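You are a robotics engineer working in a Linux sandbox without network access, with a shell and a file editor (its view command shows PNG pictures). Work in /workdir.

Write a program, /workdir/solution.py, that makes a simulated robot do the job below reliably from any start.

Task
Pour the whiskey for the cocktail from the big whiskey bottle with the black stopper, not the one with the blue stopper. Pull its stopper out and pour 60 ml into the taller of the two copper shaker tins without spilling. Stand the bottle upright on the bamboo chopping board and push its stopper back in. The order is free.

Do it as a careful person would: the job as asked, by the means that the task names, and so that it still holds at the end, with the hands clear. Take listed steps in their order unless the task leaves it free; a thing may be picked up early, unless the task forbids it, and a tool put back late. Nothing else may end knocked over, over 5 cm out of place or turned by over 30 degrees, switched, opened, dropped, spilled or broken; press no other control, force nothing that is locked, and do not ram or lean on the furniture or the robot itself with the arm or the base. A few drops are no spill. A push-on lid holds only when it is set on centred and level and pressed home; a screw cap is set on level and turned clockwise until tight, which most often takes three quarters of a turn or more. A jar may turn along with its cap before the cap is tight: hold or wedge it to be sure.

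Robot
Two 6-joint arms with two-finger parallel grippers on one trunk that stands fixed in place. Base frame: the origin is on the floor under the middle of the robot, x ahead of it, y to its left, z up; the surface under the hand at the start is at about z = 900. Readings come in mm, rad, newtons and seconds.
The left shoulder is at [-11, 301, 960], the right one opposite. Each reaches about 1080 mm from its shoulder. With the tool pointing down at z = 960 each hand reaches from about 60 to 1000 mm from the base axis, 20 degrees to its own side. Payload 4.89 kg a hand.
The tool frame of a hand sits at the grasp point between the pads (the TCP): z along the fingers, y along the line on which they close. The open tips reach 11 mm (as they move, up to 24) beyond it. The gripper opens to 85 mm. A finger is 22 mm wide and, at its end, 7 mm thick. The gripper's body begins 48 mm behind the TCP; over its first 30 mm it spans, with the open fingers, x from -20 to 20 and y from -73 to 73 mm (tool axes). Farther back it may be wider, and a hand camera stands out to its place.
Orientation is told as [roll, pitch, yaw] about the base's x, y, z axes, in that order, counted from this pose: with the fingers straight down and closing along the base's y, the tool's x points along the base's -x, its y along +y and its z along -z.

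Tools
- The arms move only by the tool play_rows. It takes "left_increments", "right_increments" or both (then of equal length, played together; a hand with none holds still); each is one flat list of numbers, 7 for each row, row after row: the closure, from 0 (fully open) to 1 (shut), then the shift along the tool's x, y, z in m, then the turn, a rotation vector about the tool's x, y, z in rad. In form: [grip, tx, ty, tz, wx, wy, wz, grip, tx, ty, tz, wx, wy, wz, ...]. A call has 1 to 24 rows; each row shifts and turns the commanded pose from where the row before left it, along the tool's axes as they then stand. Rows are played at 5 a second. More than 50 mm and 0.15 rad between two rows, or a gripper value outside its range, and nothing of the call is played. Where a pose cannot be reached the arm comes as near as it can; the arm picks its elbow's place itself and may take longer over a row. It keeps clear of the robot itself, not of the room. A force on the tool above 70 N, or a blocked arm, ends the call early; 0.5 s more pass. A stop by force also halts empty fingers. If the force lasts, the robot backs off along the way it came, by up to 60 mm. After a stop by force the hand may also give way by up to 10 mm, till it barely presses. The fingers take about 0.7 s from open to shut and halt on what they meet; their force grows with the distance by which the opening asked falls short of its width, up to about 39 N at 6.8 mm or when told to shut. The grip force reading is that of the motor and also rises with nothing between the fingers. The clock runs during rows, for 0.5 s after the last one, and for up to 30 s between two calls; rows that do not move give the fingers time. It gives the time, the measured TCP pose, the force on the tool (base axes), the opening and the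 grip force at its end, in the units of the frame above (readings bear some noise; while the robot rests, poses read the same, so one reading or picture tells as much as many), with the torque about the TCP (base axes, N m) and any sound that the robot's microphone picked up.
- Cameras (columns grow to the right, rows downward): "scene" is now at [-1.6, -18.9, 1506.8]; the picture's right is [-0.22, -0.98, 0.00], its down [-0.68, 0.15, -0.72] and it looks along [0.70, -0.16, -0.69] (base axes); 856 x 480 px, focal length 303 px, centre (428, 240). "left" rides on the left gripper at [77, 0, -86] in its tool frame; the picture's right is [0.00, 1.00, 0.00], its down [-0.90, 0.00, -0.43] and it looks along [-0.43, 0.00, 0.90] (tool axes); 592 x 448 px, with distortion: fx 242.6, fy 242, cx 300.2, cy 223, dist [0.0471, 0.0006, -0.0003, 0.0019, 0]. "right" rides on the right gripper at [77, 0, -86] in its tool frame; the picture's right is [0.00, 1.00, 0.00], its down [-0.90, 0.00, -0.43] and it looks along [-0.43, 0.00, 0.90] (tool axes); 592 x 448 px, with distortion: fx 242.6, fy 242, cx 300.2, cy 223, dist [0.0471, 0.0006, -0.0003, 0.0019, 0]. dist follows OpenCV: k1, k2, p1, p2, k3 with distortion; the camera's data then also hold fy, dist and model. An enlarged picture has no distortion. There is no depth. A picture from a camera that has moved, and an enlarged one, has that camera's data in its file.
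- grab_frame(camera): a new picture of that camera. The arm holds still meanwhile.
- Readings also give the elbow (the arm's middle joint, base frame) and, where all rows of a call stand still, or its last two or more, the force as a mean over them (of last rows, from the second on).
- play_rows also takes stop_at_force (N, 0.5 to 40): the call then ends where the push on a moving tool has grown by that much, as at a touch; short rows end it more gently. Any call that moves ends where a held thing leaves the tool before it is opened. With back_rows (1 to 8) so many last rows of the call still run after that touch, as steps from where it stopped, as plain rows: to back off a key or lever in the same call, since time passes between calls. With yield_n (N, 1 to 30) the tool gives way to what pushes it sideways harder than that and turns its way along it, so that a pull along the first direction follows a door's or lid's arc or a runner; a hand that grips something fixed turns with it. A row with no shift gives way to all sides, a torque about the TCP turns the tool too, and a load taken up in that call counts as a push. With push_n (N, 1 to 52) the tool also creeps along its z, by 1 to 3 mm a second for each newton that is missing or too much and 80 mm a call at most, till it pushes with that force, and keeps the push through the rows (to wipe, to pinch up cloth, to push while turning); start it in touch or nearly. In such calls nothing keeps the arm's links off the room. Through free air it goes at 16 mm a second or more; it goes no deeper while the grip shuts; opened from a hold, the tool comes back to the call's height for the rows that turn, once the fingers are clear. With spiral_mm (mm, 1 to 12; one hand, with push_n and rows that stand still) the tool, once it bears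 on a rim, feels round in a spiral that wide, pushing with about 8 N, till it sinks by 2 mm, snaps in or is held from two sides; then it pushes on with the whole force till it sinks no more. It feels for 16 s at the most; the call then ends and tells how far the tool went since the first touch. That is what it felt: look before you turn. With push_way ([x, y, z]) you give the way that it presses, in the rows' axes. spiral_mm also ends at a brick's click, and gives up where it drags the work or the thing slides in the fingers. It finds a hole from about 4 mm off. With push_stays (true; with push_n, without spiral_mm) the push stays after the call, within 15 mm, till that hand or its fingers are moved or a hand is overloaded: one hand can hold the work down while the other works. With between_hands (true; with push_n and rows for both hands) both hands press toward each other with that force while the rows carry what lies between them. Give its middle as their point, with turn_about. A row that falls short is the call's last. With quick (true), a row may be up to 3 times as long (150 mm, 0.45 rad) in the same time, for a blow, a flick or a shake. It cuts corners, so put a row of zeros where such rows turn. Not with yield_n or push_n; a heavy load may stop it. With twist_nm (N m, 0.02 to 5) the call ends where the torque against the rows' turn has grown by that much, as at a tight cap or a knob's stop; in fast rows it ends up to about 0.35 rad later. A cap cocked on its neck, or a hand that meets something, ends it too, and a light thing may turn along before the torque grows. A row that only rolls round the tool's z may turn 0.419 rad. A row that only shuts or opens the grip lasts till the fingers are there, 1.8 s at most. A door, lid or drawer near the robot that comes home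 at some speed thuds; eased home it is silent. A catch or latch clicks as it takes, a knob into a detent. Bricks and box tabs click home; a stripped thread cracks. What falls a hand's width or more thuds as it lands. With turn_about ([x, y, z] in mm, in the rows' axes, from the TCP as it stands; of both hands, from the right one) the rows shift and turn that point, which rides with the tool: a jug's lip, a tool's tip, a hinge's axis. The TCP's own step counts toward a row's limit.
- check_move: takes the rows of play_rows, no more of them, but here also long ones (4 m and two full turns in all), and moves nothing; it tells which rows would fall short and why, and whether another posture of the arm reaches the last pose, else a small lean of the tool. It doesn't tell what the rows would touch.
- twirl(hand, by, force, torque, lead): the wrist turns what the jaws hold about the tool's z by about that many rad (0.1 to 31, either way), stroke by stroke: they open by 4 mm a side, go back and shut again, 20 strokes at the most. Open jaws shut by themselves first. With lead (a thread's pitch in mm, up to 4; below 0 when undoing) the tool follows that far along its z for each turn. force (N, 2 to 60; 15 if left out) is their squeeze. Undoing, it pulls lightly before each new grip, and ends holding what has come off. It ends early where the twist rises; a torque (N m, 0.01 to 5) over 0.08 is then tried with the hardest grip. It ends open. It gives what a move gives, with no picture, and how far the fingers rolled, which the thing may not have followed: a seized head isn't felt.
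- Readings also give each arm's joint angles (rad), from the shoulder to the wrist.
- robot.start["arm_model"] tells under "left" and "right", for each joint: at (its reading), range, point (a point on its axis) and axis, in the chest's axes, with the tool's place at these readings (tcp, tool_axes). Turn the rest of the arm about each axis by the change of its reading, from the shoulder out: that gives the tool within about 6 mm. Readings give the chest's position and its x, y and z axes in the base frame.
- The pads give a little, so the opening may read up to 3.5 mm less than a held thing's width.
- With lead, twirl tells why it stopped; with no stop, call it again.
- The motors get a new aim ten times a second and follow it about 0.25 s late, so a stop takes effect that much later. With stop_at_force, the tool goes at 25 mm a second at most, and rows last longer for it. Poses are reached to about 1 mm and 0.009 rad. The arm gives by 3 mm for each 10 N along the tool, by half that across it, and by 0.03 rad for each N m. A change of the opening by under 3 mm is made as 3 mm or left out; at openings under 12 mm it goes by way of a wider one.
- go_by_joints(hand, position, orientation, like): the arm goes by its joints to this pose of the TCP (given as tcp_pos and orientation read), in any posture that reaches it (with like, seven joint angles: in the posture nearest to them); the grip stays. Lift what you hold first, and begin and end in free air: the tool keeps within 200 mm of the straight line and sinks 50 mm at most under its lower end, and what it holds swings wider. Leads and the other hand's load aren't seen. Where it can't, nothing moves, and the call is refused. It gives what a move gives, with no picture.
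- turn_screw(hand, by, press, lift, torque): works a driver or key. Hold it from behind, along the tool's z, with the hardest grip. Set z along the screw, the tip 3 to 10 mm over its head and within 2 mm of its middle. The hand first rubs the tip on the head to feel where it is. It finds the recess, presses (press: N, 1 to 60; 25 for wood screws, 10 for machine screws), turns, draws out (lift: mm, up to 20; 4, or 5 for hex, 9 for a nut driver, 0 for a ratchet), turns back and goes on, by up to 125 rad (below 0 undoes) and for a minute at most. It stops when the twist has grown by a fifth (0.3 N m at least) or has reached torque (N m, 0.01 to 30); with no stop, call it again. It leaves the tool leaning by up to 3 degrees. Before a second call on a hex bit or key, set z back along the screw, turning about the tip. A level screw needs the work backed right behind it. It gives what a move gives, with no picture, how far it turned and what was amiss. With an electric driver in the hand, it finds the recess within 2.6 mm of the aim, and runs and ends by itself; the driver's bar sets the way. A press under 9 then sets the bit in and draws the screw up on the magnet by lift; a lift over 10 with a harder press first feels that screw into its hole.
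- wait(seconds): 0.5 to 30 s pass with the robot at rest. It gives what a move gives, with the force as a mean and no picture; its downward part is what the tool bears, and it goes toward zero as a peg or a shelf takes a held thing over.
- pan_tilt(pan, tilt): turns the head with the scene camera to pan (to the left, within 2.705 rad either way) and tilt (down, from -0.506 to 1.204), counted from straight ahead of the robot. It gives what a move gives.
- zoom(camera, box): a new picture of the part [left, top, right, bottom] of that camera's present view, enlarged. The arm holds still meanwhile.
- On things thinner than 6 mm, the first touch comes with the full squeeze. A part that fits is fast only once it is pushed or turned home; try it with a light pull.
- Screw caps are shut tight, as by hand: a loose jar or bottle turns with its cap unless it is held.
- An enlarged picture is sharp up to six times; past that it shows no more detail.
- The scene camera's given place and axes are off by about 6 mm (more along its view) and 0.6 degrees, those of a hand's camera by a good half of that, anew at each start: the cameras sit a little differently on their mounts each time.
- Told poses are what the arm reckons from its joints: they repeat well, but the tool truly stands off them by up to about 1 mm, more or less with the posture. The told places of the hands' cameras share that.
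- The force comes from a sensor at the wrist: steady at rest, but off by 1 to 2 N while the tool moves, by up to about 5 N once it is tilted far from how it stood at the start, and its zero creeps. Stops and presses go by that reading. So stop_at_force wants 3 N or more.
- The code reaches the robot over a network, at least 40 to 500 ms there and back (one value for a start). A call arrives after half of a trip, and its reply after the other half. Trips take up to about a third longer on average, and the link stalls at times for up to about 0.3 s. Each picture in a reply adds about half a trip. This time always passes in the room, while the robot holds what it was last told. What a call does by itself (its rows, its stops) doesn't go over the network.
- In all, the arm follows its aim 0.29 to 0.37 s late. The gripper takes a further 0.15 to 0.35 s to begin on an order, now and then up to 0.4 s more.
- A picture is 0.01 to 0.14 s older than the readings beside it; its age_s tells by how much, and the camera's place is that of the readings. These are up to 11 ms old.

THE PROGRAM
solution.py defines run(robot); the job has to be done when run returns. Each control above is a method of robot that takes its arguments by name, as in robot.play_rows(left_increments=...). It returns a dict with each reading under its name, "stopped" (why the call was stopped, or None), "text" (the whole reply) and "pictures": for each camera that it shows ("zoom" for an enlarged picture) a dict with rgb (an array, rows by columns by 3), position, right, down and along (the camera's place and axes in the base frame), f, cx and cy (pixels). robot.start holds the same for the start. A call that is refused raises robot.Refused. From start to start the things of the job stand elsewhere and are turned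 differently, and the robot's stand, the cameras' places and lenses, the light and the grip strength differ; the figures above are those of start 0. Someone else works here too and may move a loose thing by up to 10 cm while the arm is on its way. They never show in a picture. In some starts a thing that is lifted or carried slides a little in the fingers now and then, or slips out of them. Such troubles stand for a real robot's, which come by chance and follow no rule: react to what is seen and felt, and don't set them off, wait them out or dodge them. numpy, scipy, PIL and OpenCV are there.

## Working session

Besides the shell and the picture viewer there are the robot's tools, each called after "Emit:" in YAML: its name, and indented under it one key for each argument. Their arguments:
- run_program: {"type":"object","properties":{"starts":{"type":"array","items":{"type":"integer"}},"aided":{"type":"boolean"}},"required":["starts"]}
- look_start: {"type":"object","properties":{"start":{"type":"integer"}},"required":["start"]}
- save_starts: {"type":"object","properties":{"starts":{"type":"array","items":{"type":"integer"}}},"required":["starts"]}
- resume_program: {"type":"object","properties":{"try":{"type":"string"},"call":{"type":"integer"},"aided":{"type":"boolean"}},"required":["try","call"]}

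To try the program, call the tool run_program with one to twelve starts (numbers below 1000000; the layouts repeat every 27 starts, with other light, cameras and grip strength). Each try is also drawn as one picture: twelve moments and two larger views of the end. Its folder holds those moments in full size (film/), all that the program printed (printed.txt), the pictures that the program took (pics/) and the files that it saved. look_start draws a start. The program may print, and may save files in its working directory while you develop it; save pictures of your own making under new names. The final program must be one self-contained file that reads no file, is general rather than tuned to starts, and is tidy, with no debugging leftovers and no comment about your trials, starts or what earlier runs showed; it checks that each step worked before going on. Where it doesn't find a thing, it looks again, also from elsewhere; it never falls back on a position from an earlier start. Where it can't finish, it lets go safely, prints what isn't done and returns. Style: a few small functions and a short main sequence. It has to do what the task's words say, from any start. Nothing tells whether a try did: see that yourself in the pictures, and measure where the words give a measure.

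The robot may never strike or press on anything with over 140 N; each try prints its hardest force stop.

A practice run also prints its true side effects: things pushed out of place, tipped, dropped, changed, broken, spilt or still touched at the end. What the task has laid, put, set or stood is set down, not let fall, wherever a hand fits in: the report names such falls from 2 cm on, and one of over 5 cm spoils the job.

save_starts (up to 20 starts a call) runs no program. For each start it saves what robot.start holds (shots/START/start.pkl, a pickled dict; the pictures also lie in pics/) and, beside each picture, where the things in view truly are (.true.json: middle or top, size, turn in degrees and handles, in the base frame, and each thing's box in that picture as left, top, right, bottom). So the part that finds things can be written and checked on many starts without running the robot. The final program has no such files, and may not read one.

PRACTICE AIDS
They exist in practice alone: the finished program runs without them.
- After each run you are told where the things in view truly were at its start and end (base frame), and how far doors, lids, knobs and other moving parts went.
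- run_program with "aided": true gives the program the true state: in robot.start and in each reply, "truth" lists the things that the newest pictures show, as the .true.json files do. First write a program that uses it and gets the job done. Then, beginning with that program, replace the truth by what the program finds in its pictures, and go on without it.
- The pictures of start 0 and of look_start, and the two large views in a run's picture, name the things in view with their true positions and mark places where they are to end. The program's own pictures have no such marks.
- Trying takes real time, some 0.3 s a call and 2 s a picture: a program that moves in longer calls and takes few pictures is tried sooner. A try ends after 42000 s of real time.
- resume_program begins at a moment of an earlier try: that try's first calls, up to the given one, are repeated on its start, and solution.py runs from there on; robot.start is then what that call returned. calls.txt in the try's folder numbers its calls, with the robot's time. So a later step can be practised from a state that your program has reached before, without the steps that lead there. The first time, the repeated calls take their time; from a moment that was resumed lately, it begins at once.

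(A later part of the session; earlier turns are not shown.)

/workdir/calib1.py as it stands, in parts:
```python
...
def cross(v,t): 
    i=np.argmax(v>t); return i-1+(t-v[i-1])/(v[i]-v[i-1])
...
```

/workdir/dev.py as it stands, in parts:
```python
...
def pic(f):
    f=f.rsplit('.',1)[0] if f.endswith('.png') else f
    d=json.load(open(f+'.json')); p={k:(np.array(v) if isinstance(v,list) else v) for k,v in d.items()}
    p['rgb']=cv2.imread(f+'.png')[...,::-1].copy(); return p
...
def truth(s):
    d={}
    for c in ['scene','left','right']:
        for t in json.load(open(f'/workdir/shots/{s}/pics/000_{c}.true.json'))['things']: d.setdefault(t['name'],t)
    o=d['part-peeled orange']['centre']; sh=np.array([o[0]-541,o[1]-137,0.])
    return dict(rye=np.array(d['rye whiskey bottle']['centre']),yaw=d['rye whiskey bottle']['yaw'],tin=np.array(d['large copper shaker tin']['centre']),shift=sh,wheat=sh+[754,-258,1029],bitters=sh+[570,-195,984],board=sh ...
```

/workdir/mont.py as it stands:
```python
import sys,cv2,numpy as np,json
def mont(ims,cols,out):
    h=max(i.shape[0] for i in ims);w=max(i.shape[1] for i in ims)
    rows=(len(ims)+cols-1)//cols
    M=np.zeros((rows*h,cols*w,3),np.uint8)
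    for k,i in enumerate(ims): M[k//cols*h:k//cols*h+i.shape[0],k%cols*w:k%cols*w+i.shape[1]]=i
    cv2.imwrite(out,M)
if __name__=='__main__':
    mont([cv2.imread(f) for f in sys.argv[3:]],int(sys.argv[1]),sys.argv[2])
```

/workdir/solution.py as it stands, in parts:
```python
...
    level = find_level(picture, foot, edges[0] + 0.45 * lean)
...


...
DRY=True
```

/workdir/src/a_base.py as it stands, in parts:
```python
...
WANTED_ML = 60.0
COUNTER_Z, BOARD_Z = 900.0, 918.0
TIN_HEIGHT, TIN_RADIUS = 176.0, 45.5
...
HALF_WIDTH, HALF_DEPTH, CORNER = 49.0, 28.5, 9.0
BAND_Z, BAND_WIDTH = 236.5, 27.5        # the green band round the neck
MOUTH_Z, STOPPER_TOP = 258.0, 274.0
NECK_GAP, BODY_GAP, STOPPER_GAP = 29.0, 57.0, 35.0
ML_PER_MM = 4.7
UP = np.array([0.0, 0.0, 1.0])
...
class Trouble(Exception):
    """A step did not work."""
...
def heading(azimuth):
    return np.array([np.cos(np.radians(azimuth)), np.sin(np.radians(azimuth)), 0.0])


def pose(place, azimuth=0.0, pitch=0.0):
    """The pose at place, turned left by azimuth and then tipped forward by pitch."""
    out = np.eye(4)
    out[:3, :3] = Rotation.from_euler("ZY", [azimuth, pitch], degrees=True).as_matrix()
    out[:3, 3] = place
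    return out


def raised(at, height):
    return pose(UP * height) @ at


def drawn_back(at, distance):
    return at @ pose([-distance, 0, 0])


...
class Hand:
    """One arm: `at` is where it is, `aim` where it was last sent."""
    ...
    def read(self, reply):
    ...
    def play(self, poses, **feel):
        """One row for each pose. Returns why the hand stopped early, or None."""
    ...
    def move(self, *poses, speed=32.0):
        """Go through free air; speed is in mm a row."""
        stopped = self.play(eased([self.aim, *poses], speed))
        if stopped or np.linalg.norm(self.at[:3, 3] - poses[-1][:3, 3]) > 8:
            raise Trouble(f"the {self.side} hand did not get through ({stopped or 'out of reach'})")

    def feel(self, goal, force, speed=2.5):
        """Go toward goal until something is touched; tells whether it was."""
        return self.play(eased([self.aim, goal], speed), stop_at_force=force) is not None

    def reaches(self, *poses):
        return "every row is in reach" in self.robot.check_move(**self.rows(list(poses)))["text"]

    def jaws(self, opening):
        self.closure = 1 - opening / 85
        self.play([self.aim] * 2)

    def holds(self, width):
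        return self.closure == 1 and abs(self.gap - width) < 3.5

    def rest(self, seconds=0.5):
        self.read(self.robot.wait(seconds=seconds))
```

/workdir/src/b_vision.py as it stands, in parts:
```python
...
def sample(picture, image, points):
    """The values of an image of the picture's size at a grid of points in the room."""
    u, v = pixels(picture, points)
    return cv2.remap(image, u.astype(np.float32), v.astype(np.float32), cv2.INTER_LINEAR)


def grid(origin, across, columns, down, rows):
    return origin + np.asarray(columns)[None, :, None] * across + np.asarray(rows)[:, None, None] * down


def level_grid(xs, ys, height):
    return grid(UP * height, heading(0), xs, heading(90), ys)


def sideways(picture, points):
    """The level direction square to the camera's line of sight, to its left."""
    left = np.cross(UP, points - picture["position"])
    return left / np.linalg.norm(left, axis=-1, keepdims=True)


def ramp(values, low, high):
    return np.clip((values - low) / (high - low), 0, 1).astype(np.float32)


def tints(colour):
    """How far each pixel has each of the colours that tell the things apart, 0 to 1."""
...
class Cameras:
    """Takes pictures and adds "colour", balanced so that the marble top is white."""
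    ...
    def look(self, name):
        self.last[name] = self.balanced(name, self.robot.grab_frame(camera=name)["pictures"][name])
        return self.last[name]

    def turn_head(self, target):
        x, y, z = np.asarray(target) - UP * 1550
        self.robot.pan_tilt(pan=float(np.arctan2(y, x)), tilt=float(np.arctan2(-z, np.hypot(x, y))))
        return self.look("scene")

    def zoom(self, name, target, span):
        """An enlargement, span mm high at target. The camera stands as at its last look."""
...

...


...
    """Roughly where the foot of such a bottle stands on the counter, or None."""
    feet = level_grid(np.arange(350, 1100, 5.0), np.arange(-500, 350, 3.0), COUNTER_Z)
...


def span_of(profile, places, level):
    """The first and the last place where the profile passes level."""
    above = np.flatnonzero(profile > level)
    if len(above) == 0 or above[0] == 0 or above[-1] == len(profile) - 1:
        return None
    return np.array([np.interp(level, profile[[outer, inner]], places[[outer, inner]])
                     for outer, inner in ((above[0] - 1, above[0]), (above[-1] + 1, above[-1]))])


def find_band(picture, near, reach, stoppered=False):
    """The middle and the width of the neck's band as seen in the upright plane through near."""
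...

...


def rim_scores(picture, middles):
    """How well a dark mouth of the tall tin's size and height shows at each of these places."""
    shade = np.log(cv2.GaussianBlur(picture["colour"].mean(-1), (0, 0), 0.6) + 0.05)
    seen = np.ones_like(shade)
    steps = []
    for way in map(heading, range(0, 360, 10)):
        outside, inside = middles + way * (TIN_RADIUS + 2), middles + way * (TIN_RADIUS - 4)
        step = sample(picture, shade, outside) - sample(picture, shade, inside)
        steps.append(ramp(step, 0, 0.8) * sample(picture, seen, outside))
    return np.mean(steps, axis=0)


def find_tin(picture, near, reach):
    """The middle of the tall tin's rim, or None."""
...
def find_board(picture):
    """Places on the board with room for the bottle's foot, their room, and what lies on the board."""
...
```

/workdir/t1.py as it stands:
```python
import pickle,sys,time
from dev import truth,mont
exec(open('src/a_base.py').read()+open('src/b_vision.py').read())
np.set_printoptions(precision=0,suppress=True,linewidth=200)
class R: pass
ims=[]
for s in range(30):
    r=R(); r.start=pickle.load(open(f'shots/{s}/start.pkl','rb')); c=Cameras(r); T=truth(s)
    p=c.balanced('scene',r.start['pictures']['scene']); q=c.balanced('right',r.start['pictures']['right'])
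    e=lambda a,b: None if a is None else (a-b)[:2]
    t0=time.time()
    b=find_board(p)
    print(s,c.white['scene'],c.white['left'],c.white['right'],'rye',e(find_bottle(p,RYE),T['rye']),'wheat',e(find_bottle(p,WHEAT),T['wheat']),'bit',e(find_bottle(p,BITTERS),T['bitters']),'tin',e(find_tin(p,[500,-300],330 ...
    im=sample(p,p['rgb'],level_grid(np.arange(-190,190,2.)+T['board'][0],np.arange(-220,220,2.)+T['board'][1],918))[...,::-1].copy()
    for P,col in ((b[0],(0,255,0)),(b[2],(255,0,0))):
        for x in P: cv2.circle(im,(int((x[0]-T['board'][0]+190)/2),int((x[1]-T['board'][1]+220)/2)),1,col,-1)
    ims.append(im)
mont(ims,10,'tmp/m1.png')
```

View /workdir/tmp/m1.png

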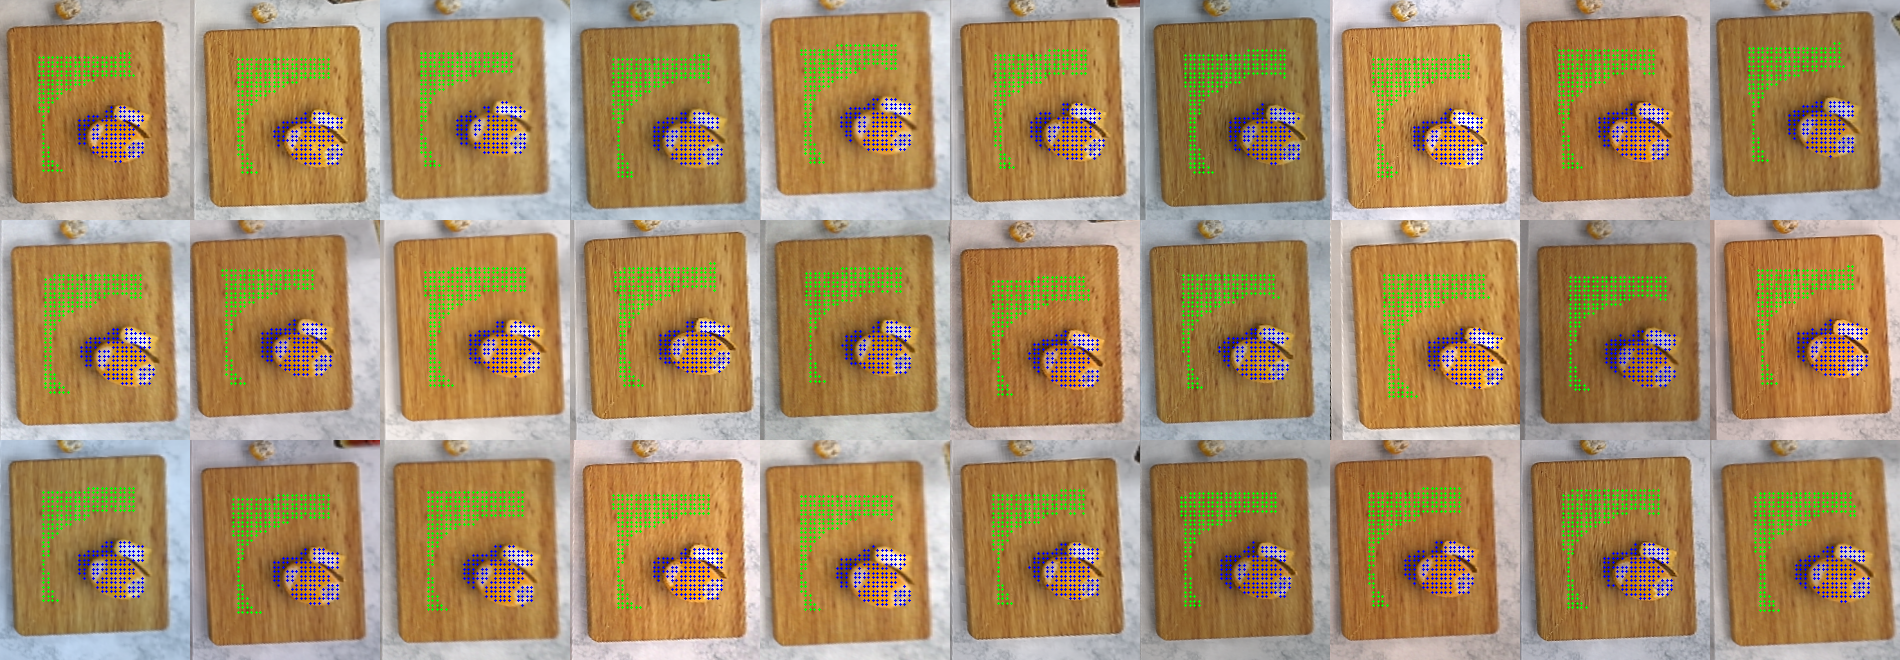

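```bash
cd /workdir; python3 - <<'E'
s=open('src/b_vision.py').read()
a=s.index('# What a bottle looks like'); b=s.index('def span_of')
s=s[:a]+'''# What a bottle looks like from the side, part by part: its tint, its height,
# offsets from the axis where that tint is, and offsets where it is not.
RYE = [("black", 268, (-11, 0, 11), (-28, 28)), ("green", 232, (-10, 0, 10), (-24, 24))]
WHEAT = [("blue", 268, (-11, 0, 11), (-28, 28)), ("blue", 232, (-10, 0, 10), (-24, 24))]
BITTERS = [("black", 164, (-8, 0, 8), (-24, 24)), ("black", 112, (-16, 0, 16), (-36, 36)),
           ("white", 50, (-14, 0, 14), ())]


def find_bottle(picture, parts):
    """Roughly where the foot of such a bottle stands on the counter, or None."""
    feet = level_grid(np.arange(350, 1100, 5.0), np.arange(-500, 350, 3.0), COUNTER_Z)
    left, tint, score = sideways(picture, feet), tints(picture["colour"]), 1
    for name, height, inside, outside in parts:
        shown = [sample(picture, tint[name], feet + UP * height + left * offset) for offset in inside + outside]
        part = np.mean(shown[:len(inside)], axis=0) - sum(shown[len(inside):]) / 2.5
        score = score * np.clip(part + 0.1 * (name == "white"), 0, 1) ** (1 / len(parts))
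    score = cv2.GaussianBlur(score, (0, 0), 1.0)
    return feet[np.unravel_index(score.argmax(), score.shape)] if score.max() > 0.4 else None


'''+s[b:]
s=s.replace('''def rim_scores(''','''def find_level(picture, foot, edge):
    """The height of the whiskey, read just inside the bottle's right edge, beside the label."""
    left = sideways(picture, foot)
    heights = np.arange(40, 200, 0.1)
    front = foot + np.cross(UP, left) * (HALF_DEPTH - CORNER / 2)
    strip = sample(picture, picture["colour"], grid(front, left, 0.95 * edge + np.arange(1.5, 6.5, 0.25), UP, heights))
    red, _, blue = np.moveaxis(strip, -1, 0)
    amber = ((red - blue) / (strip.sum(-1) + 0.3)).mean(1)
    step = np.argmax(np.cumsum(amber - (amber[:200].mean() + amber[-200:].mean()) / 2))
    if not 60 < step < len(heights) - 60 or amber[step - 50:step].mean() < amber[step:step + 50].mean() + 0.08:
        raise Trouble("the whiskey's level is not to be seen")
    below, above = amber[step - 45:step - 20].mean(), amber[step + 20:step + 45].mean()
    return foot[2] + heights[step - 20] + 0.1 * ramp(amber[step - 20:step + 20], above, below).sum()


def rim_scores(''')
open('src/b_vision.py','w').write(s)
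E
cat > src/c_steps.py <<'E'
# ---------------------------------------------------------------- moving the bottle

SIDE_GRIP = pose([-15, 0, 105], 0, 20)      # the left hand on the bottle's body
SHOW_AT = np.array([470.0, 0.0, 1440.0])    # the bottle's foot before the head camera


class Scene:
    """The robot, and what is known of the things."""

    def __init__(self, robot):
        self.left, self.right = Hand(robot, "left"), Hand(robot, "right")
        self.cameras = Cameras(robot)
        self.neighbours = []    # feet of the other bottles
        self.foot = None        # where the bottle stands, or last stood
        self.azimuth = None     # of its wide side, once it stands on the board
        self.hold = None        # its pose in the left hand
        self.seat = None        # the right hand's pose on the bottle while it has the stopper
        self.tin = None
        self.poured = 0.0


def off_line(points, start, way, length):
    """How far the points lie, seen from above, from the line that runs from start along way."""
    offset = (np.asarray(points) - start)[..., :2]
    along = np.clip(offset @ way[:2], 0, length)
    return np.linalg.norm(offset - along[..., None] * way[:2], axis=-1)


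def survey(scene):
    """Find the three bottles with the head camera, else with the left hand's."""
    cameras = scene.cameras
    scene.left.move(raised(scene.left.aim, max(1330 - scene.left.aim[2, 3], 0)), pose([380, 330, 1330], 0, 90))
    for y in (-100, 150, -350, None):
        if y is None:
            scene.left.move(pose([480, 150, 1400], -35, 60))
            picture = cameras.look("left")
        else:
            target = np.array([700, y, 1090])
            cameras.turn_head(target)
            picture = cameras.zoom("scene", target, 560)
        scene.foot = find_bottle(picture, RYE)
        others = [find_bottle(picture, parts) for parts in (WHEAT, BITTERS)]
        scene.neighbours = [foot for foot in others if foot is not None]
        if scene.foot is not None:
            return
    raise Trouble("the bottle with the black stopper is not to be seen")


def sight_bottle(scene):
    """Look at the neck with the left hand's camera. Returns how far the bottle stands off."""
    picture = scene.cameras.look("left")
    near, eye = scene.foot + UP * BAND_Z, picture["position"]
    for reach in (170, 50):
        if reach == 50:
            picture = scene.cameras.zoom("left", near + UP * 12, 120)
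        band = find_band(picture, near, reach, stoppered=scene.seat is None)
        if band is None:
            raise Trouble("the bottle's neck is not to be seen")
        near = eye + (band[0] - eye) * BAND_WIDTH / band[1]
    before, scene.foot = scene.foot, np.array([near[0], near[1], scene.foot[2]])
    return np.linalg.norm(scene.foot - before)


def neck_grip(foot, azimuth, pitch):
    return drawn_back(pose(foot + UP * 232, azimuth, pitch), 4)


def plan_neck_grip(scene):
    """The azimuth and pitch of a grip that is in reach and keeps clear of the other bottles."""
    def cost(azimuth):
        room = off_line([*scene.neighbours, np.zeros(3)], scene.foot, -heading(azimuth), 250).min()
        return abs(azimuth + 45) - 3 * min(room, 115)

    for azimuth in sorted(range(-85, -4, 10), key=cost)[:4]:
        for pitch in (30, 22, 15):
            grip = neck_grip(scene.foot, azimuth, pitch)
            if scene.left.reaches(drawn_back(grip, 170), drawn_back(grip, -8), raised(grip, 40)):
                return azimuth, pitch
    raise Trouble("the bottle is out of reach")


def lift_by_neck(scene):
    """Close in on the neck, looking on the way, and lift the bottle over everything."""
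    left = scene.left
    left.jaws(70)
    for _ in range(5):
        azimuth, pitch = plan_neck_grip(scene)
        for distance, allowed in ((170, 25), (60, 15)):
            left.move(drawn_back(neck_grip(scene.foot, azimuth, pitch), distance))
            if sight_bottle(scene) > allowed:
                break
        else:
            break
    else:
        raise Trouble("the bottle does not stay in its place")
    grip = neck_grip(scene.foot, azimuth, pitch)
    left.move(drawn_back(grip, 45))
    if left.feel(grip, 6, speed=5):
        raise Trouble("the hand met something on its way to the neck")
    left.jaws(0)
    if not left.holds(NECK_GAP):
        raise Trouble("the fingers missed the neck")
    scene.hold = np.linalg.inv(grip) @ pose(scene.foot, azimuth)
    left.move(raised(grip, 25), speed=8)
    if not left.holds(NECK_GAP):
        raise Trouble("the bottle slipped out")
    height = next((h for h in (300, 200, 120, 70) if left.reaches(raised(grip, h))), 35)
    left.move(raised(grip, height), pose(UP * 310 - heading(azimuth) * 160 * (height < 300)) @ grip, speed=25)


def carry(scene, *places, speed=28.0):
    """Move the held bottle through these poses of its own."""
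    gap = scene.left.gap
    scene.left.move(*(place @ np.linalg.inv(scene.hold) for place in places), speed=speed)
    if not scene.left.holds(gap):
        raise Trouble("the bottle slipped out")


def measure_turn(scene):
    """The angle from the hand's azimuth to the bottle's wide side, from three outlines."""
    foot, turns, misfit = SHOW_AT - UP * 110, np.arange(-90.0, 90.0), 0
    scene.cameras.turn_head(SHOW_AT)
    for azimuth in (-35, -65, -95):
        carry(scene, pose(foot, azimuth))
        picture = scene.cameras.zoom("scene", foot + UP * 120, 330)
        width = np.ptp(find_outline(picture, foot, (35, 110)))
        left = sideways(picture, foot)
        slant = np.radians(azimuth + turns) - np.arctan2(left[1], left[0])
        half = (HALF_WIDTH - CORNER) * np.abs(np.cos(slant)) + (HALF_DEPTH - CORNER) * np.abs(np.sin(slant)) + CORNER
        misfit = misfit + (2 * half - width) ** 2
    if misfit.min() > 150:
        raise Trouble("the bottle's outline does not fit its shape")
    return turns[misfit.argmin()]


def choose_place(scene, turn):
    """A free place on the board, the azimuth for the grip on the body there, and that of the neck grip."""
    for y in (100, 300, -100):
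        board = find_board(scene.cameras.turn_head([550, y, BOARD_Z]))
        if board is not None and len(board[0]):
            break
    else:
        raise Trouble("no free place is to be seen on the chopping board")
    places, room, clutter = board
    options = []
    for azimuth in range(-80, -14, 5):
        neck_azimuth = (azimuth - turn + 125) % 180 - 125
        strain = abs(azimuth + 45) * 0.1 + max(abs(neck_azimuth + 35) - 50, 0) * 1.5
        for place, free in zip(places, room):
            lane = off_line([*clutter, np.zeros(3)], place, -heading(azimuth), 300).min()
            worth = min(free, 80) + min(lane, 60) - strain - 0.05 * abs(place[0] - 480)
            options.append((worth, place, azimuth, neck_azimuth))
    return max(options, key=lambda option: option[0])[1:]


def set_down(scene, place):
    """Lower the held bottle on to the board till it bears, and let it go."""
    left = scene.left
    carry(scene, raised(place, 140), raised(place, 28), speed=22)
    left.rest()
    if not left.feel(raised(place, -20) @ np.linalg.inv(scene.hold), 5, speed=2):
        raise Trouble("the board was not felt under the bottle")
    left.jaws(85)
    scene.foot, scene.hold = place[:3, 3], None


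def body_view(foot, azimuth):
    """Where the left hand waits and looks before it takes the body."""
    return pose(foot, azimuth) @ pose([-105, 0, 110]) @ SIDE_GRIP


def bring_to_board(scene):
    """Stand the bottle on the board with a narrow side toward the left hand."""
    lift_by_neck(scene)
    place, azimuth, neck_azimuth = choose_place(scene, measure_turn(scene))
    carry(scene, pose(place + UP * 300, neck_azimuth))
    set_down(scene, pose(place, neck_azimuth))
    scene.azimuth = azimuth
    scene.left.move(drawn_back(scene.left.aim, 110),
                    *(body_view(place, a) for a in np.linspace(neck_azimuth, azimuth, 5)))


def take_body(scene):
    """Grip the standing bottle across its thickness."""
    left = scene.left
    left.move(body_view(scene.foot, scene.azimuth))
    if sight_bottle(scene) > 15:
        raise Trouble("the bottle has been moved")
    bottle = pose(scene.foot, scene.azimuth)
    left.move(drawn_back(bottle, 85) @ SIDE_GRIP, drawn_back(bottle, 62) @ SIDE_GRIP)
    left.feel(bottle @ SIDE_GRIP, 5, speed=4)
    if np.linalg.norm((left.at - bottle @ SIDE_GRIP)[:3, 3]) > 6:
        raise Trouble("the hand met something on its way to the body")
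    left.jaws(0)
    if not left.holds(BODY_GAP):
        raise Trouble("the fingers do not lie flat on the bottle")
    scene.hold = np.linalg.inv(left.at) @ bottle


# ---------------------------------------------------------------- the stopper

def draw_stopper(scene):
    right, bottle = scene.right, scene.left.at @ scene.hold
    grip = bottle @ pose([0, 0, STOPPER_TOP + 3], 0, 90)
    right.move(raised(grip, 130), raised(grip, 35))
    if right.feel(grip, 6, speed=5):
        raise Trouble("the hand met something on its way to the stopper")
    right.jaws(0)
    if not right.holds(STOPPER_GAP):
        raise Trouble("the fingers missed the stopper")
    scene.seat = np.linalg.inv(bottle) @ right.at
    right.move(raised(grip, 45), speed=3)
    if not right.holds(STOPPER_GAP):
        raise Trouble("the stopper slipped out of the fingers")
    right.move(raised(grip, 130))


def push_stopper(scene):
    right, bottle = scene.right, scene.left.at @ scene.hold
    seat = bottle @ scene.seat
    right.move(raised(seat, 130), raised(seat, 28))
    right.rest()
    right.feel(raised(seat, -2), 5, speed=2)
    if right.at[2, 3] - seat[2, 3] > 12:
        right.play([right.aim] * 3, push_n=20, spiral_mm=6)
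    right.play([right.aim] * 10, push_n=48)
    right.jaws(70)
    scene.seat = None
    right.move(raised(seat, 130))


# ---------------------------------------------------------------- pouring

FLOW_ML_PER_DEGREE = 15.0


def flow_tilt(ullage):
    """The tilt at which whiskey starts to run when its level stands that far below the band."""
    return 78.9 + (ullage - 85.5) / 5.25


def read_bottle(scene):
    """Hold the bottle up. Returns the level's depth below the band and the bottle's pose as seen."""
    carry(scene, pose(SHOW_AT, -90))
    scene.cameras.turn_head(SHOW_AT + UP * 110)
    scene.left.rest()
    bottle = scene.left.at @ scene.hold
    foot, neck = bottle[:3, 3], (bottle @ [0, 0, BAND_Z, 1])[:3]
    picture = scene.cameras.zoom("scene", foot + UP * 135, 330)
    left = sideways(picture, foot)
    band = find_band(picture, neck + np.cross(UP, left) * BAND_WIDTH / 2, 60)
    if band is None:
        raise Trouble("the bottle's neck is not to be seen")
    lean = (band[0] - foot) @ left - find_outline(picture, foot, (25, 60)).mean()
    tilt = np.degrees(-lean / (BAND_Z - 42))
    level = find_level(picture, foot, find_outline(picture, foot, (110, 150))[0] if False else find_outline(picture, foot, (25, 60))[0] + lean * 0.45)
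    seen = pose([neck[0], band[0][1], band[0][2]], -90, tilt) @ pose(-UP * BAND_Z)
    return band[0][2] - level, seen


def watch_tin(scene):
    """Find the tin with the right hand's camera. Returns how far it stands off."""
    tin = find_tin(scene.cameras.look("right"), scene.tin, 150)
    if tin is None:
        raise Trouble("the tall shaker tin is not to be seen")
    before, scene.tin = scene.tin, tin
    return np.linalg.norm(tin - before)


def go_to_tin(scene):
    """Find the tin and bring the right hand, which watches it, to its far side."""
    for y in (-250, -450, -50):
        scene.tin = find_tin(scene.cameras.turn_head([480, y, 1000]), [520, -280], 330)
        if scene.tin is not None:
            scene.right.move(raised(scene.right.aim, 40), pose(scene.tin + [60, -190, 250], 0, 90))
            watch_tin(scene)
            return
    raise Trouble("the tall shaker tin is not to be seen")


def over_tin(scene, azimuth, tilt):
    """The bottle's pose with its neck just over the tin's rim."""
    return pose(scene.tin - heading(azimuth) * TIN_RADIUS + UP * 28, azimuth, tilt) @ pose(-UP * (MOUTH_Z - 34))


def pour_once(scene, start, beyond):
    """Tip the bottle for a moment that far beyond the tilt at which it starts to run."""
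    ready = start - 8
    for _ in range(4):
        azimuth = max((-90, -75, -60, -45), key=lambda a: min(
            off_line([*scene.neighbours, np.zeros(3)], scene.tin, -heading(a), 270).min(), 90))
        carry(scene, raised(over_tin(scene, azimuth, 50), 190))
        if watch_tin(scene) < 10:
            carry(scene, raised(over_tin(scene, azimuth, ready - 3), 50), over_tin(scene, azimuth, ready), speed=16)
            if watch_tin(scene) < 6:
                break
    else:
        raise Trouble("the tin does not stay in its place")
    rise = (1 - np.cos(np.linspace(0, np.pi, 7)[1:])) / 2
    tilts = ready + (start + beyond - ready) * np.r_[rise, np.ones(12), 1 - rise]
    scene.left.play([over_tin(scene, azimuth, tilt) @ np.linalg.inv(scene.hold) for tilt in tilts])
    carry(scene, raised(over_tin(scene, azimuth, ready - 3), 50), raised(over_tin(scene, azimuth, 50), 190), speed=20)


def pour(scene):
    """Pour in portions, each sized from the level that the one before has left."""
    carry(scene, pose(scene.foot + UP * 25, scene.azimuth), speed=8)
    carry(scene, pose(scene.foot + UP * 200, scene.azimuth))
    full, seen = read_bottle(scene)
    # The first reading tells how far the head camera is off; later ones, how the bottle has slid.
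    grip_point = np.array([0, 0, SIDE_GRIP[2, 3], 1])
    camera_error = pose(((scene.left.at @ scene.hold - seen) @ grip_point)[:3])
    ullage, late = full, 0.0
    for _ in range(8):
        scene.hold = np.linalg.inv(scene.left.at) @ camera_error @ seen
        missing = WANTED_ML - scene.poured
        if missing < 3:
            return
        portion = missing if missing < 25 else 0.75 * missing
        pour_once(scene, flow_tilt(ullage) + late, portion / FLOW_ML_PER_DEGREE)
        before, (ullage, seen) = ullage, read_bottle(scene)
        scene.poured = (ullage - full) * ML_PER_MM
        late += (portion - (ullage - before) * ML_PER_MM) / FLOW_ML_PER_DEGREE
    raise Trouble("the whiskey does not run")


# ---------------------------------------------------------------- the job

def run(robot):
    scene = Scene(robot)
    scene.right.move(pose([470, -470, 1380], 0, 90))
    survey(scene)
    bring_to_board(scene)
    take_body(scene)
    draw_stopper(scene)
    go_to_tin(scene)
    pour(scene)
    carry(scene, pose(scene.foot + UP * 300, scene.azimuth))
    set_down(scene, pose(scene.foot, scene.azimuth))
    scene.left.move(drawn_back(pose(scene.foot, scene.azimuth), 85) @ SIDE_GRIP)
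    take_body(scene)
    push_stopper(scene)
    scene.left.jaws(85)
    scene.left.move(drawn_back(pose(scene.foot, scene.azimuth), 85) @ SIDE_GRIP, body_view(scene.foot, scene.azimuth))
    sight_bottle(scene)
E
cat > src/z_debug.py <<'E'


# ======== development only
np.set_printoptions(precision=1, suppress=True, linewidth=200)
import traceback
class Spy:
    def __init__(s, robot):
        s.robot, s.start, s.n, s.truth, s.r = robot, robot.start, 0, {}, dict(robot.start)
        s.Refused = robot.Refused; s.fresh = {}
    def __getattr__(s, name):
        def call(**kw):
            r = getattr(s.robot, name)(**kw); s.n += 1
            if 'time' in r: s.r = r
            s.fresh = {}
            for t in r.get('truth', []):
                k = t['name']
                if k == 'cork stopper' and abs((t['yaw'] - 142)) < 1 and t['centre'][2] == 1158: continue
                s.truth[k] = s.fresh[k] = t
            extra = {k: v for k, v in r.items() if not k.startswith(('left_', 'right_', 'left j', 'right j', 'chest', 'head', 'time', 'text', 'pictures', 'truth', 'taken', 'every')) and v is not None and 'times;' not in k and name != 'check_move'}
            opts = {k: v for k, v in kw.items() if 'increments' not in k} if name == 'play_rows' else {}
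            if extra or opts:
                h = 'left' if 'left_increments' in kw else 'right'
                print(f'   #{s.n} t={s.r["time"]} {name} {opts} {h}', r.get(h + '_tcp_pos'), 'F', r.get(h + '_force'), 'gap', r.get(h + '_finger_gap'), str(extra)[:330])
            if name == 'grab_frame' or name == 'zoom':
                for k, h in (('rye whiskey bottle', 'left'), ('cork stopper', 'right')):
                    H = getattr(SC[0], h) if SC else None
                    if k in s.fresh and H is not None and H.closure == 1 and name == 'zoom' or (k in s.fresh and H is not None and H.closure == 1 and kw['camera'] == 'right'):
                        t = s.fresh[k]; print(f'   #{s.n} t={s.r["time"]} in {h}', (np.linalg.inv(H.at) @ [*t['centre'], 1])[:3], 'tilt', t['tilt'], 'gap', H.gap)
            return r
        return call
SC = []; SPY = []
def _trace(name, after=None):
    f = globals()[name]
    def g(*a, **k):
        n0 = SPY[0].n; out = f(*a, **k)
        print(f'{name} #{n0}-{SPY[0].n} t={SPY[0].r["time"]}', after(out, *a) if after else '')
        return out
    globals()[name] = g
def _err(k, p):
    t = SPY[0].truth.get(k)
    return None if t is None or p is None else (np.array(p) - t['centre'])[:2]
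def _rye():
    t = SPY[0].truth.get('rye whiskey bottle'); return t and (t['centre'], t['yaw'], t['tilt'])
_init = Scene.__init__
def _i(self, robot): _init(self, robot); SC.append(self)
Scene.__init__ = _i
_trace('survey', lambda o, s: ('err', _err('rye whiskey bottle', s.foot), s.neighbours))
_trace('sight_bottle', lambda o, s: (round(float(o), 1), 'err', _err('rye whiskey bottle', s.foot), _rye()))
_trace('plan_neck_grip', lambda o, s: o)
_trace('lift_by_neck', lambda o, s: (s.left.force, s.left.gap))
_trace('measure_turn', lambda o, s: (o, 'true', _rye() and (_rye()[1] + 95 + 90) % 180 - 90, 'F', s.left.force))
_trace('choose_place', lambda o, s, t: o)
_trace('take_body', lambda o, s: (s.left.gap, s.left.force))
_trace('draw_stopper', lambda o, s: (s.seat[:3, 3], s.right.gap))
_trace('watch_tin', lambda o, s: (round(float(o), 1), 'err', _err('large copper shaker tin', s.tin)))
_trace('read_bottle', lambda o, s: ('ullage', round(float(o[0]), 2), 'seen-nominal', (o[1] - s.left.at @ s.hold)[:3, 3], 'tilt', round(float(np.degrees(-o[1][1, 2])), 2), 'F', s.left.force))
_trace('push_stopper')
_trace('set_down')
_outline = find_outline
def find_outline(*a):
    o = _outline(*a); print('      outline', o, round(float(np.ptp(o)), 1)); return o
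_pour_once = pour_once
def pour_once(scene, start, beyond):
    print('pour_once start', round(start, 2), 'beyond', round(beyond, 2), 'poured', round(scene.poured, 1))
    if DRY:
        _pour_once(scene, min(start, 78) - 3, -7.9); globals()['WANTED_ML'] = -100
    else: _pour_once(scene, start, beyond)
_run = run
def run(robot):
    SPY.append(Spy(robot))
    try: _run(SPY[0])
    except Exception: traceback.print_exc(file=__import__('sys').stdout)
    print('poured', round(SC[0].poured, 1), _rye(), SPY[0].truth.get('cork stopper'))
E
cat > build.sh <<'E'
#!/bin/bash
# build.sh dry|wet|final [extra]
cd /workdir
cat src/a_base.py src/b_vision.py src/c_steps.py > solution.py
if [ $1 != final ]; then cat src/z_debug.py >> solution.py; [ $1 = dry ] && echo "DRY=True" >> solution.py || echo "DRY=False" >> solution.py; fi
[ -n "$2" ] && cat $2 >> solution.py
python3 -m py_compile solution.py
E
chmod +x build.sh
python3 - <<'E'
s=open('/workdir/src/c_steps.py').read()
s=s.replace('''    lean = (band[0] - foot) @ left - find_outline(picture, foot, (25, 60)).mean()
''','''    edges = find_outline(picture, foot, (25, 60))
    lean = (band[0] - foot) @ left - edges.mean()
''').replace("find_outline(picture, foot, (110, 150))[0] if False else find_outline(picture, foot, (25, 60))[0] + lean * 0.45","edges[0] + 0.45 * lean")
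open('/workdir/src/c_steps.py','w').write(s)
E
./build.sh dry; python3 t1.py | sed 's/.*rye/rye/; s/tin.*//' | awk '{printf "%d %s | ", NR-1, $0}'; echo; cat > t2.py <<'E'
from dev import pic
exec(open('src/a_base.py').read()+open('src/b_vision.py').read())
np.set_printoptions(precision=2,suppress=True,linewidth=200)
def P(f,w):
    p=pic(f); p['colour']=p['rgb'].astype(np.float32)/np.float32(w); return p
for k in [108,133,156,179,202,225,247,269,290]:
    p=P(f'runs/008_start13/pics/{k}_zoom',[206,204,203]); foot=np.array([430,-17,1400.]); left=sideways(p,foot)
    b=find_band(p,foot+UP*(BAND_Z-10)+np.cross(UP,left)*13.7,60); e=find_outline(p,foot,(25,60)); lean=(b[0]-foot)@left-e.mean()
    print(k,b,e,np.degrees(-lean/195).round(2),round(b[0][2]-find_level(p,foot,e[0]+.45*lean),2))
for k,c in ((5,[840,-114,900]),(8,[840,-114,900]),(34,[514,9,918]),(37,[514,9,918])):
    p=P(f'runs/004_start13/pics/{k:03d}_left',[239,232,230]); print(k,find_band(p,np.array(c)+UP*BAND_Z,170,True))
E
python3 t2.py
```

```text
0 rye [-20.  10.] wheat [-19.  10.] bit [-20.  13.]  | 1 rye [-10.  20.] wheat [-14.  20.] bit [-10.  20.]  | 2 rye [-290.   61.] wheat [-14.   4.] bit [-15.   1.]  | 3 rye [-5. 11.] wheat [1. 8.] bit [-5. 11.]  | 4 rye [ 0. -9.] wheat [  6. -14.] bit [ -5. -11.]  | 5 rye [-12.   1.] wheat [-9.  2.] bit [-10.   2.]  | 6 rye [26.  1.] wheat [ 16. -10.] bit [5. 2.]  | 7 rye [-1. 14.] wheat [ 1. 11.] bit [-5. 11.]  | 8 rye [ 0. -4.] wheat [ 1. -7.] bit [-10.  -4.]  | 9 rye [-16. -11.] wheat None bit [-20.  -9.]  | 10 rye [4. 9.] wheat None bit [-5.  8.]  | 11 rye [-308.   11.] wheat None bit [ 120. -271.]  | 12 rye [23. -7.] wheat None bit [ 5. -6.]  | 13 rye [ 15. -11.] wheat [ 16. -15.] bit [ 0. -9.]  | 14 rye [ 2. -2.] wheat [ 6. -5.] bit [ 0. -2.]  | 15 rye [-10.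  15.] wheat [-9. 18.] bit [-10.  15.]  | 16 rye [-14.   4.] wheat [-9.  5.] bit [-15.   8.]  | 17 rye [61. -6.] wheat [46. -7.] bit [20.  2.]  | 18 rye [10. 12.] wheat [16. 12.] bit [ 5. 12.]  | 19 rye [ 0. -4.] wheat [ 1. -7.] bit [-5. -4.]  | 20 rye [-10.   0.] wheat [-9.  0.] bit [-10.   0.]  | 21 rye [-10.   9.] wheat [-9.  8.] bit [ 195. -274.]  | 22 rye [12.  3.] wheat None bit [0. 0.]  | 23 rye [-298.   62.] wheat [6. 5.] bit [-5.  8.]  | 24 rye [-21.   7.] wheat [-19.   5.] bit [-20.   5.]  | 25 rye [-21.   0.] wheat [-19.   5.] bit [275. 485.]  | 26 rye [-16.   1.] wheat None bit [-10.   7.]  | 27 rye [-15.  -2.] wheat [-19.  -2.] bit [-20.  -2.]  | 28 rye [ 0. -1.] wheat [ 1. -4.] bit [-5. -1.]  | 29 rye [-270.   49.] wheat [11. -8.] bit [-5. -2.]  | 
108 (array([ 416.09,  -21.95, 1642.42]), np.float64(26.820141725968973)) [-58.1   47.98] 0.13 84.51
133 (array([ 416.2 ,  -19.16, 1642.34]), np.float64(26.823707093364888)) [-55.44  50.48] 0.07 92.51
156 (array([ 416.23,  -18.44, 1641.8 ]), np.float64(26.965977618016094)) [-54.87  51.73] 0.13 100.17
179 (array([ 416.1 ,  -21.57, 1642.5 ]), np.float64(26.787648896505765)) [-57.64  48.65] 0.19 106.27
202 (array([ 416.06,  -22.77, 1643.22]), np.float64(26.848194189605564)) [-57.84  48.42] 0.48 112.36
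225 (array([ 416.04,  -23.21, 1643.25]), np.float64(27.015405555462795)) [-58.61  47.96] 0.42 120.57
247 (array([ 416.04,  -23.04, 1642.71]), np.float64(26.918547938556564)) [-58.71  47.24] 0.25 127.99
269 (array([ 416.1 ,  -21.76, 1642.56]), np.float64(26.88872329026907)) [-57.69  48.45] 0.2 136.97
290 (array([ 416.01,  -23.88, 1643.42]), np.float64(26.884519946524833)) [-59.23  46.73] 0.35 144.19
5 (array([ 840.67, -113.33, 1128.91]), np.float64(27.756767453636794))
8 (array([ 840.73, -113.27, 1135.5 ]), np.float64(27.66339248663066))
34 (array([ 513.98,    9.2 , 1153.07]), np.float64(27.254915126673925))
37 (array([ 514.66,    9.64, 1158.28]), np.float64(27.741444906639884))
```

```bash
cd /workdir && ls && cat build.sh && wc -l src/*.py && cat src/a_base.py
```

```text
__pycache__
build.sh
calib1.py
calib2.py
dev.py
e1.py
e2.py
e3.py
e4.py
e5.py
kin.py
lib0.py
lib1.py
mont.py
pics
runs
shots
solution.py
src
start0
t1.py
t2.py
tmp
#!/bin/bash
# build.sh dry|wet|final [extra]
cd /workdir
cat src/a_base.py src/b_vision.py src/c_steps.py > solution.py
if [ $1 != final ]; then cat src/z_debug.py >> solution.py; [ $1 = dry ] && echo "DRY=True" >> solution.py || echo "DRY=False" >> solution.py; fi
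[ -n "$2" ] && cat $2 >> solution.py
python3 -m py_compile solution.py
  136 src/a_base.py
  211 src/b_vision.py
  346 src/c_steps.py
   73 src/z_debug.py
  766 total
"""Pour 60 ml from the black-stoppered whiskey bottle into the tall shaker tin.

The left hand carries the bottle by its neck to the chopping board, takes it there by
its body and pours. The right hand draws the stopper, keeps it and pushes it back.
The amount is read from the level in the bottle, held up before the head camera.

Lengths are in mm and angles in degrees. A pose is a 4 x 4 matrix. A hand's pose has x
along the fingers and y along their closing line; the bottle's pose has its origin in
the middle of the foot, z up its axis and x along its wide side, away from the hand.
"""
import cv2
import numpy as np
from scipy.spatial.transform import Rotation

WANTED_ML = 60.0
COUNTER_Z, BOARD_Z = 900.0, 918.0
TIN_HEIGHT, TIN_RADIUS = 176.0, 45.5

# The bottle; heights are above its foot.
HALF_WIDTH, HALF_DEPTH, CORNER = 49.0, 28.5, 9.0
BAND_Z, BAND_WIDTH = 236.5, 27.5        # the green band round the neck
MOUTH_Z, STOPPER_TOP = 258.0, 274.0
NECK_GAP, BODY_GAP, STOPPER_GAP = 29.0, 57.0, 35.0
ML_PER_MM = 4.7

UP = np.array([0.0, 0.0, 1.0])
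TOOL_AXES = np.array([[0.0, 0.0, 1.0], [0.0, 1.0, 0.0], [-1.0, 0.0, 0.0]])


class Trouble(Exception):
    """A step did not work."""


# ---------------------------------------------------------------- poses and hands

def heading(azimuth):
    return np.array([np.cos(np.radians(azimuth)), np.sin(np.radians(azimuth)), 0.0])


def pose(place, azimuth=0.0, pitch=0.0):
    """The pose at place, turned left by azimuth and then tipped forward by pitch."""
    out = np.eye(4)
    out[:3, :3] = Rotation.from_euler("ZY", [azimuth, pitch], degrees=True).as_matrix()
    out[:3, 3] = place
    return out


def raised(at, height):
    return pose(UP * height) @ at


def drawn_back(at, distance):
    return at @ pose([-distance, 0, 0])


def turn_between(a, b):
    return Rotation.from_matrix(a[:3, :3].T @ b[:3, :3]).as_rotvec()


def eased(poses, speed):
    """Poses for single rows along the given ones, starting and ending gently."""
    legs = list(zip(poses, poses[1:]))
    lengths = [max(np.linalg.norm(b[:3, 3] - a[:3, 3]), 300 * np.linalg.norm(turn_between(a, b)), 0.01)
               for a, b in legs]
    count = int(np.ceil(sum(lengths) / speed)) + 2
    steps = np.minimum(np.minimum(np.arange(count), np.arange(count)[::-1]) + 1, 3)
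    out = []
    for t in np.interp(np.cumsum(steps) / steps.sum() * sum(lengths),
                       np.cumsum([0] + lengths), np.arange(len(poses))):
        leg = min(int(t), len(legs) - 1)
        (a, b), part = legs[leg], t - leg
        between = a + (b - a) * part
        between[:3, :3] = a[:3, :3] @ Rotation.from_rotvec(turn_between(a, b) * part).as_matrix()
        out.append(between)
    return out


class Hand:
    """One arm: `at` is where it is, `aim` where it was last sent."""

    def __init__(self, robot, side):
        self.robot, self.side, self.aim, self.closure = robot, side, None, 0.0
        self.read(robot.start)

    def read(self, reply):
        self.at = pose(reply[self.side + "_tcp_pos"])
        turn = Rotation.from_euler("xyz", reply[self.side + "_orientation"]).as_matrix()
        self.at[:3, :3] = turn @ pose([0, 0, 0], 0, 90)[:3, :3]
        self.gap = reply[self.side + "_finger_gap"]
        self.force = np.array(reply.get(self.side + "_mean force", reply[self.side + "_force"]))
        if (self.aim is None or reply["stopped"] or np.abs(self.at - self.aim)[:3, 3].max() > 2.5
                or np.linalg.norm(turn_between(self.at, self.aim)) > 0.025):
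            self.aim = self.at.copy()
        return reply

    def rows(self, poses):
        numbers = []
        for a, b in zip([self.aim] + poses, poses):
            shift = a[:3, :3].T @ (b[:3, 3] - a[:3, 3]) / 1000
            numbers += [self.closure, *(shift @ TOOL_AXES), *(turn_between(a, b) @ TOOL_AXES)]
        return {self.side + "_increments": [float(n) for n in numbers]}

    def play(self, poses, **feel):
        """One row for each pose. Returns why the hand stopped early, or None."""
        for first in range(0, len(poses), 24):
            part = poses[first:first + 24]
            reply = self.robot.play_rows(**self.rows(part), **feel)
            self.aim = part[-1]
            if self.read(reply)["stopped"]:
                return reply["stopped"]
        return None

    def move(self, *poses, speed=32.0):
        """Go through free air; speed is in mm a row."""
        stopped = self.play(eased([self.aim, *poses], speed))
        if stopped or np.linalg.norm(self.at[:3, 3] - poses[-1][:3, 3]) > 8:
            raise Trouble(f"the {self.side} hand did not get through ({stopped or 'out of reach'})")

    def feel(self, goal, force, speed=2.5):
        """Go toward goal until something is touched; tells whether it was."""
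        return self.play(eased([self.aim, goal], speed), stop_at_force=force) is not None

    def reaches(self, *poses):
        return "every row is in reach" in self.robot.check_move(**self.rows(list(poses)))["text"]

    def jaws(self, opening):
        self.closure = 1 - opening / 85
        self.play([self.aim] * 2)

    def holds(self, width):
        return self.closure == 1 and abs(self.gap - width) < 3.5

    def rest(self, seconds=0.5):
        self.read(self.robot.wait(seconds=seconds))
```

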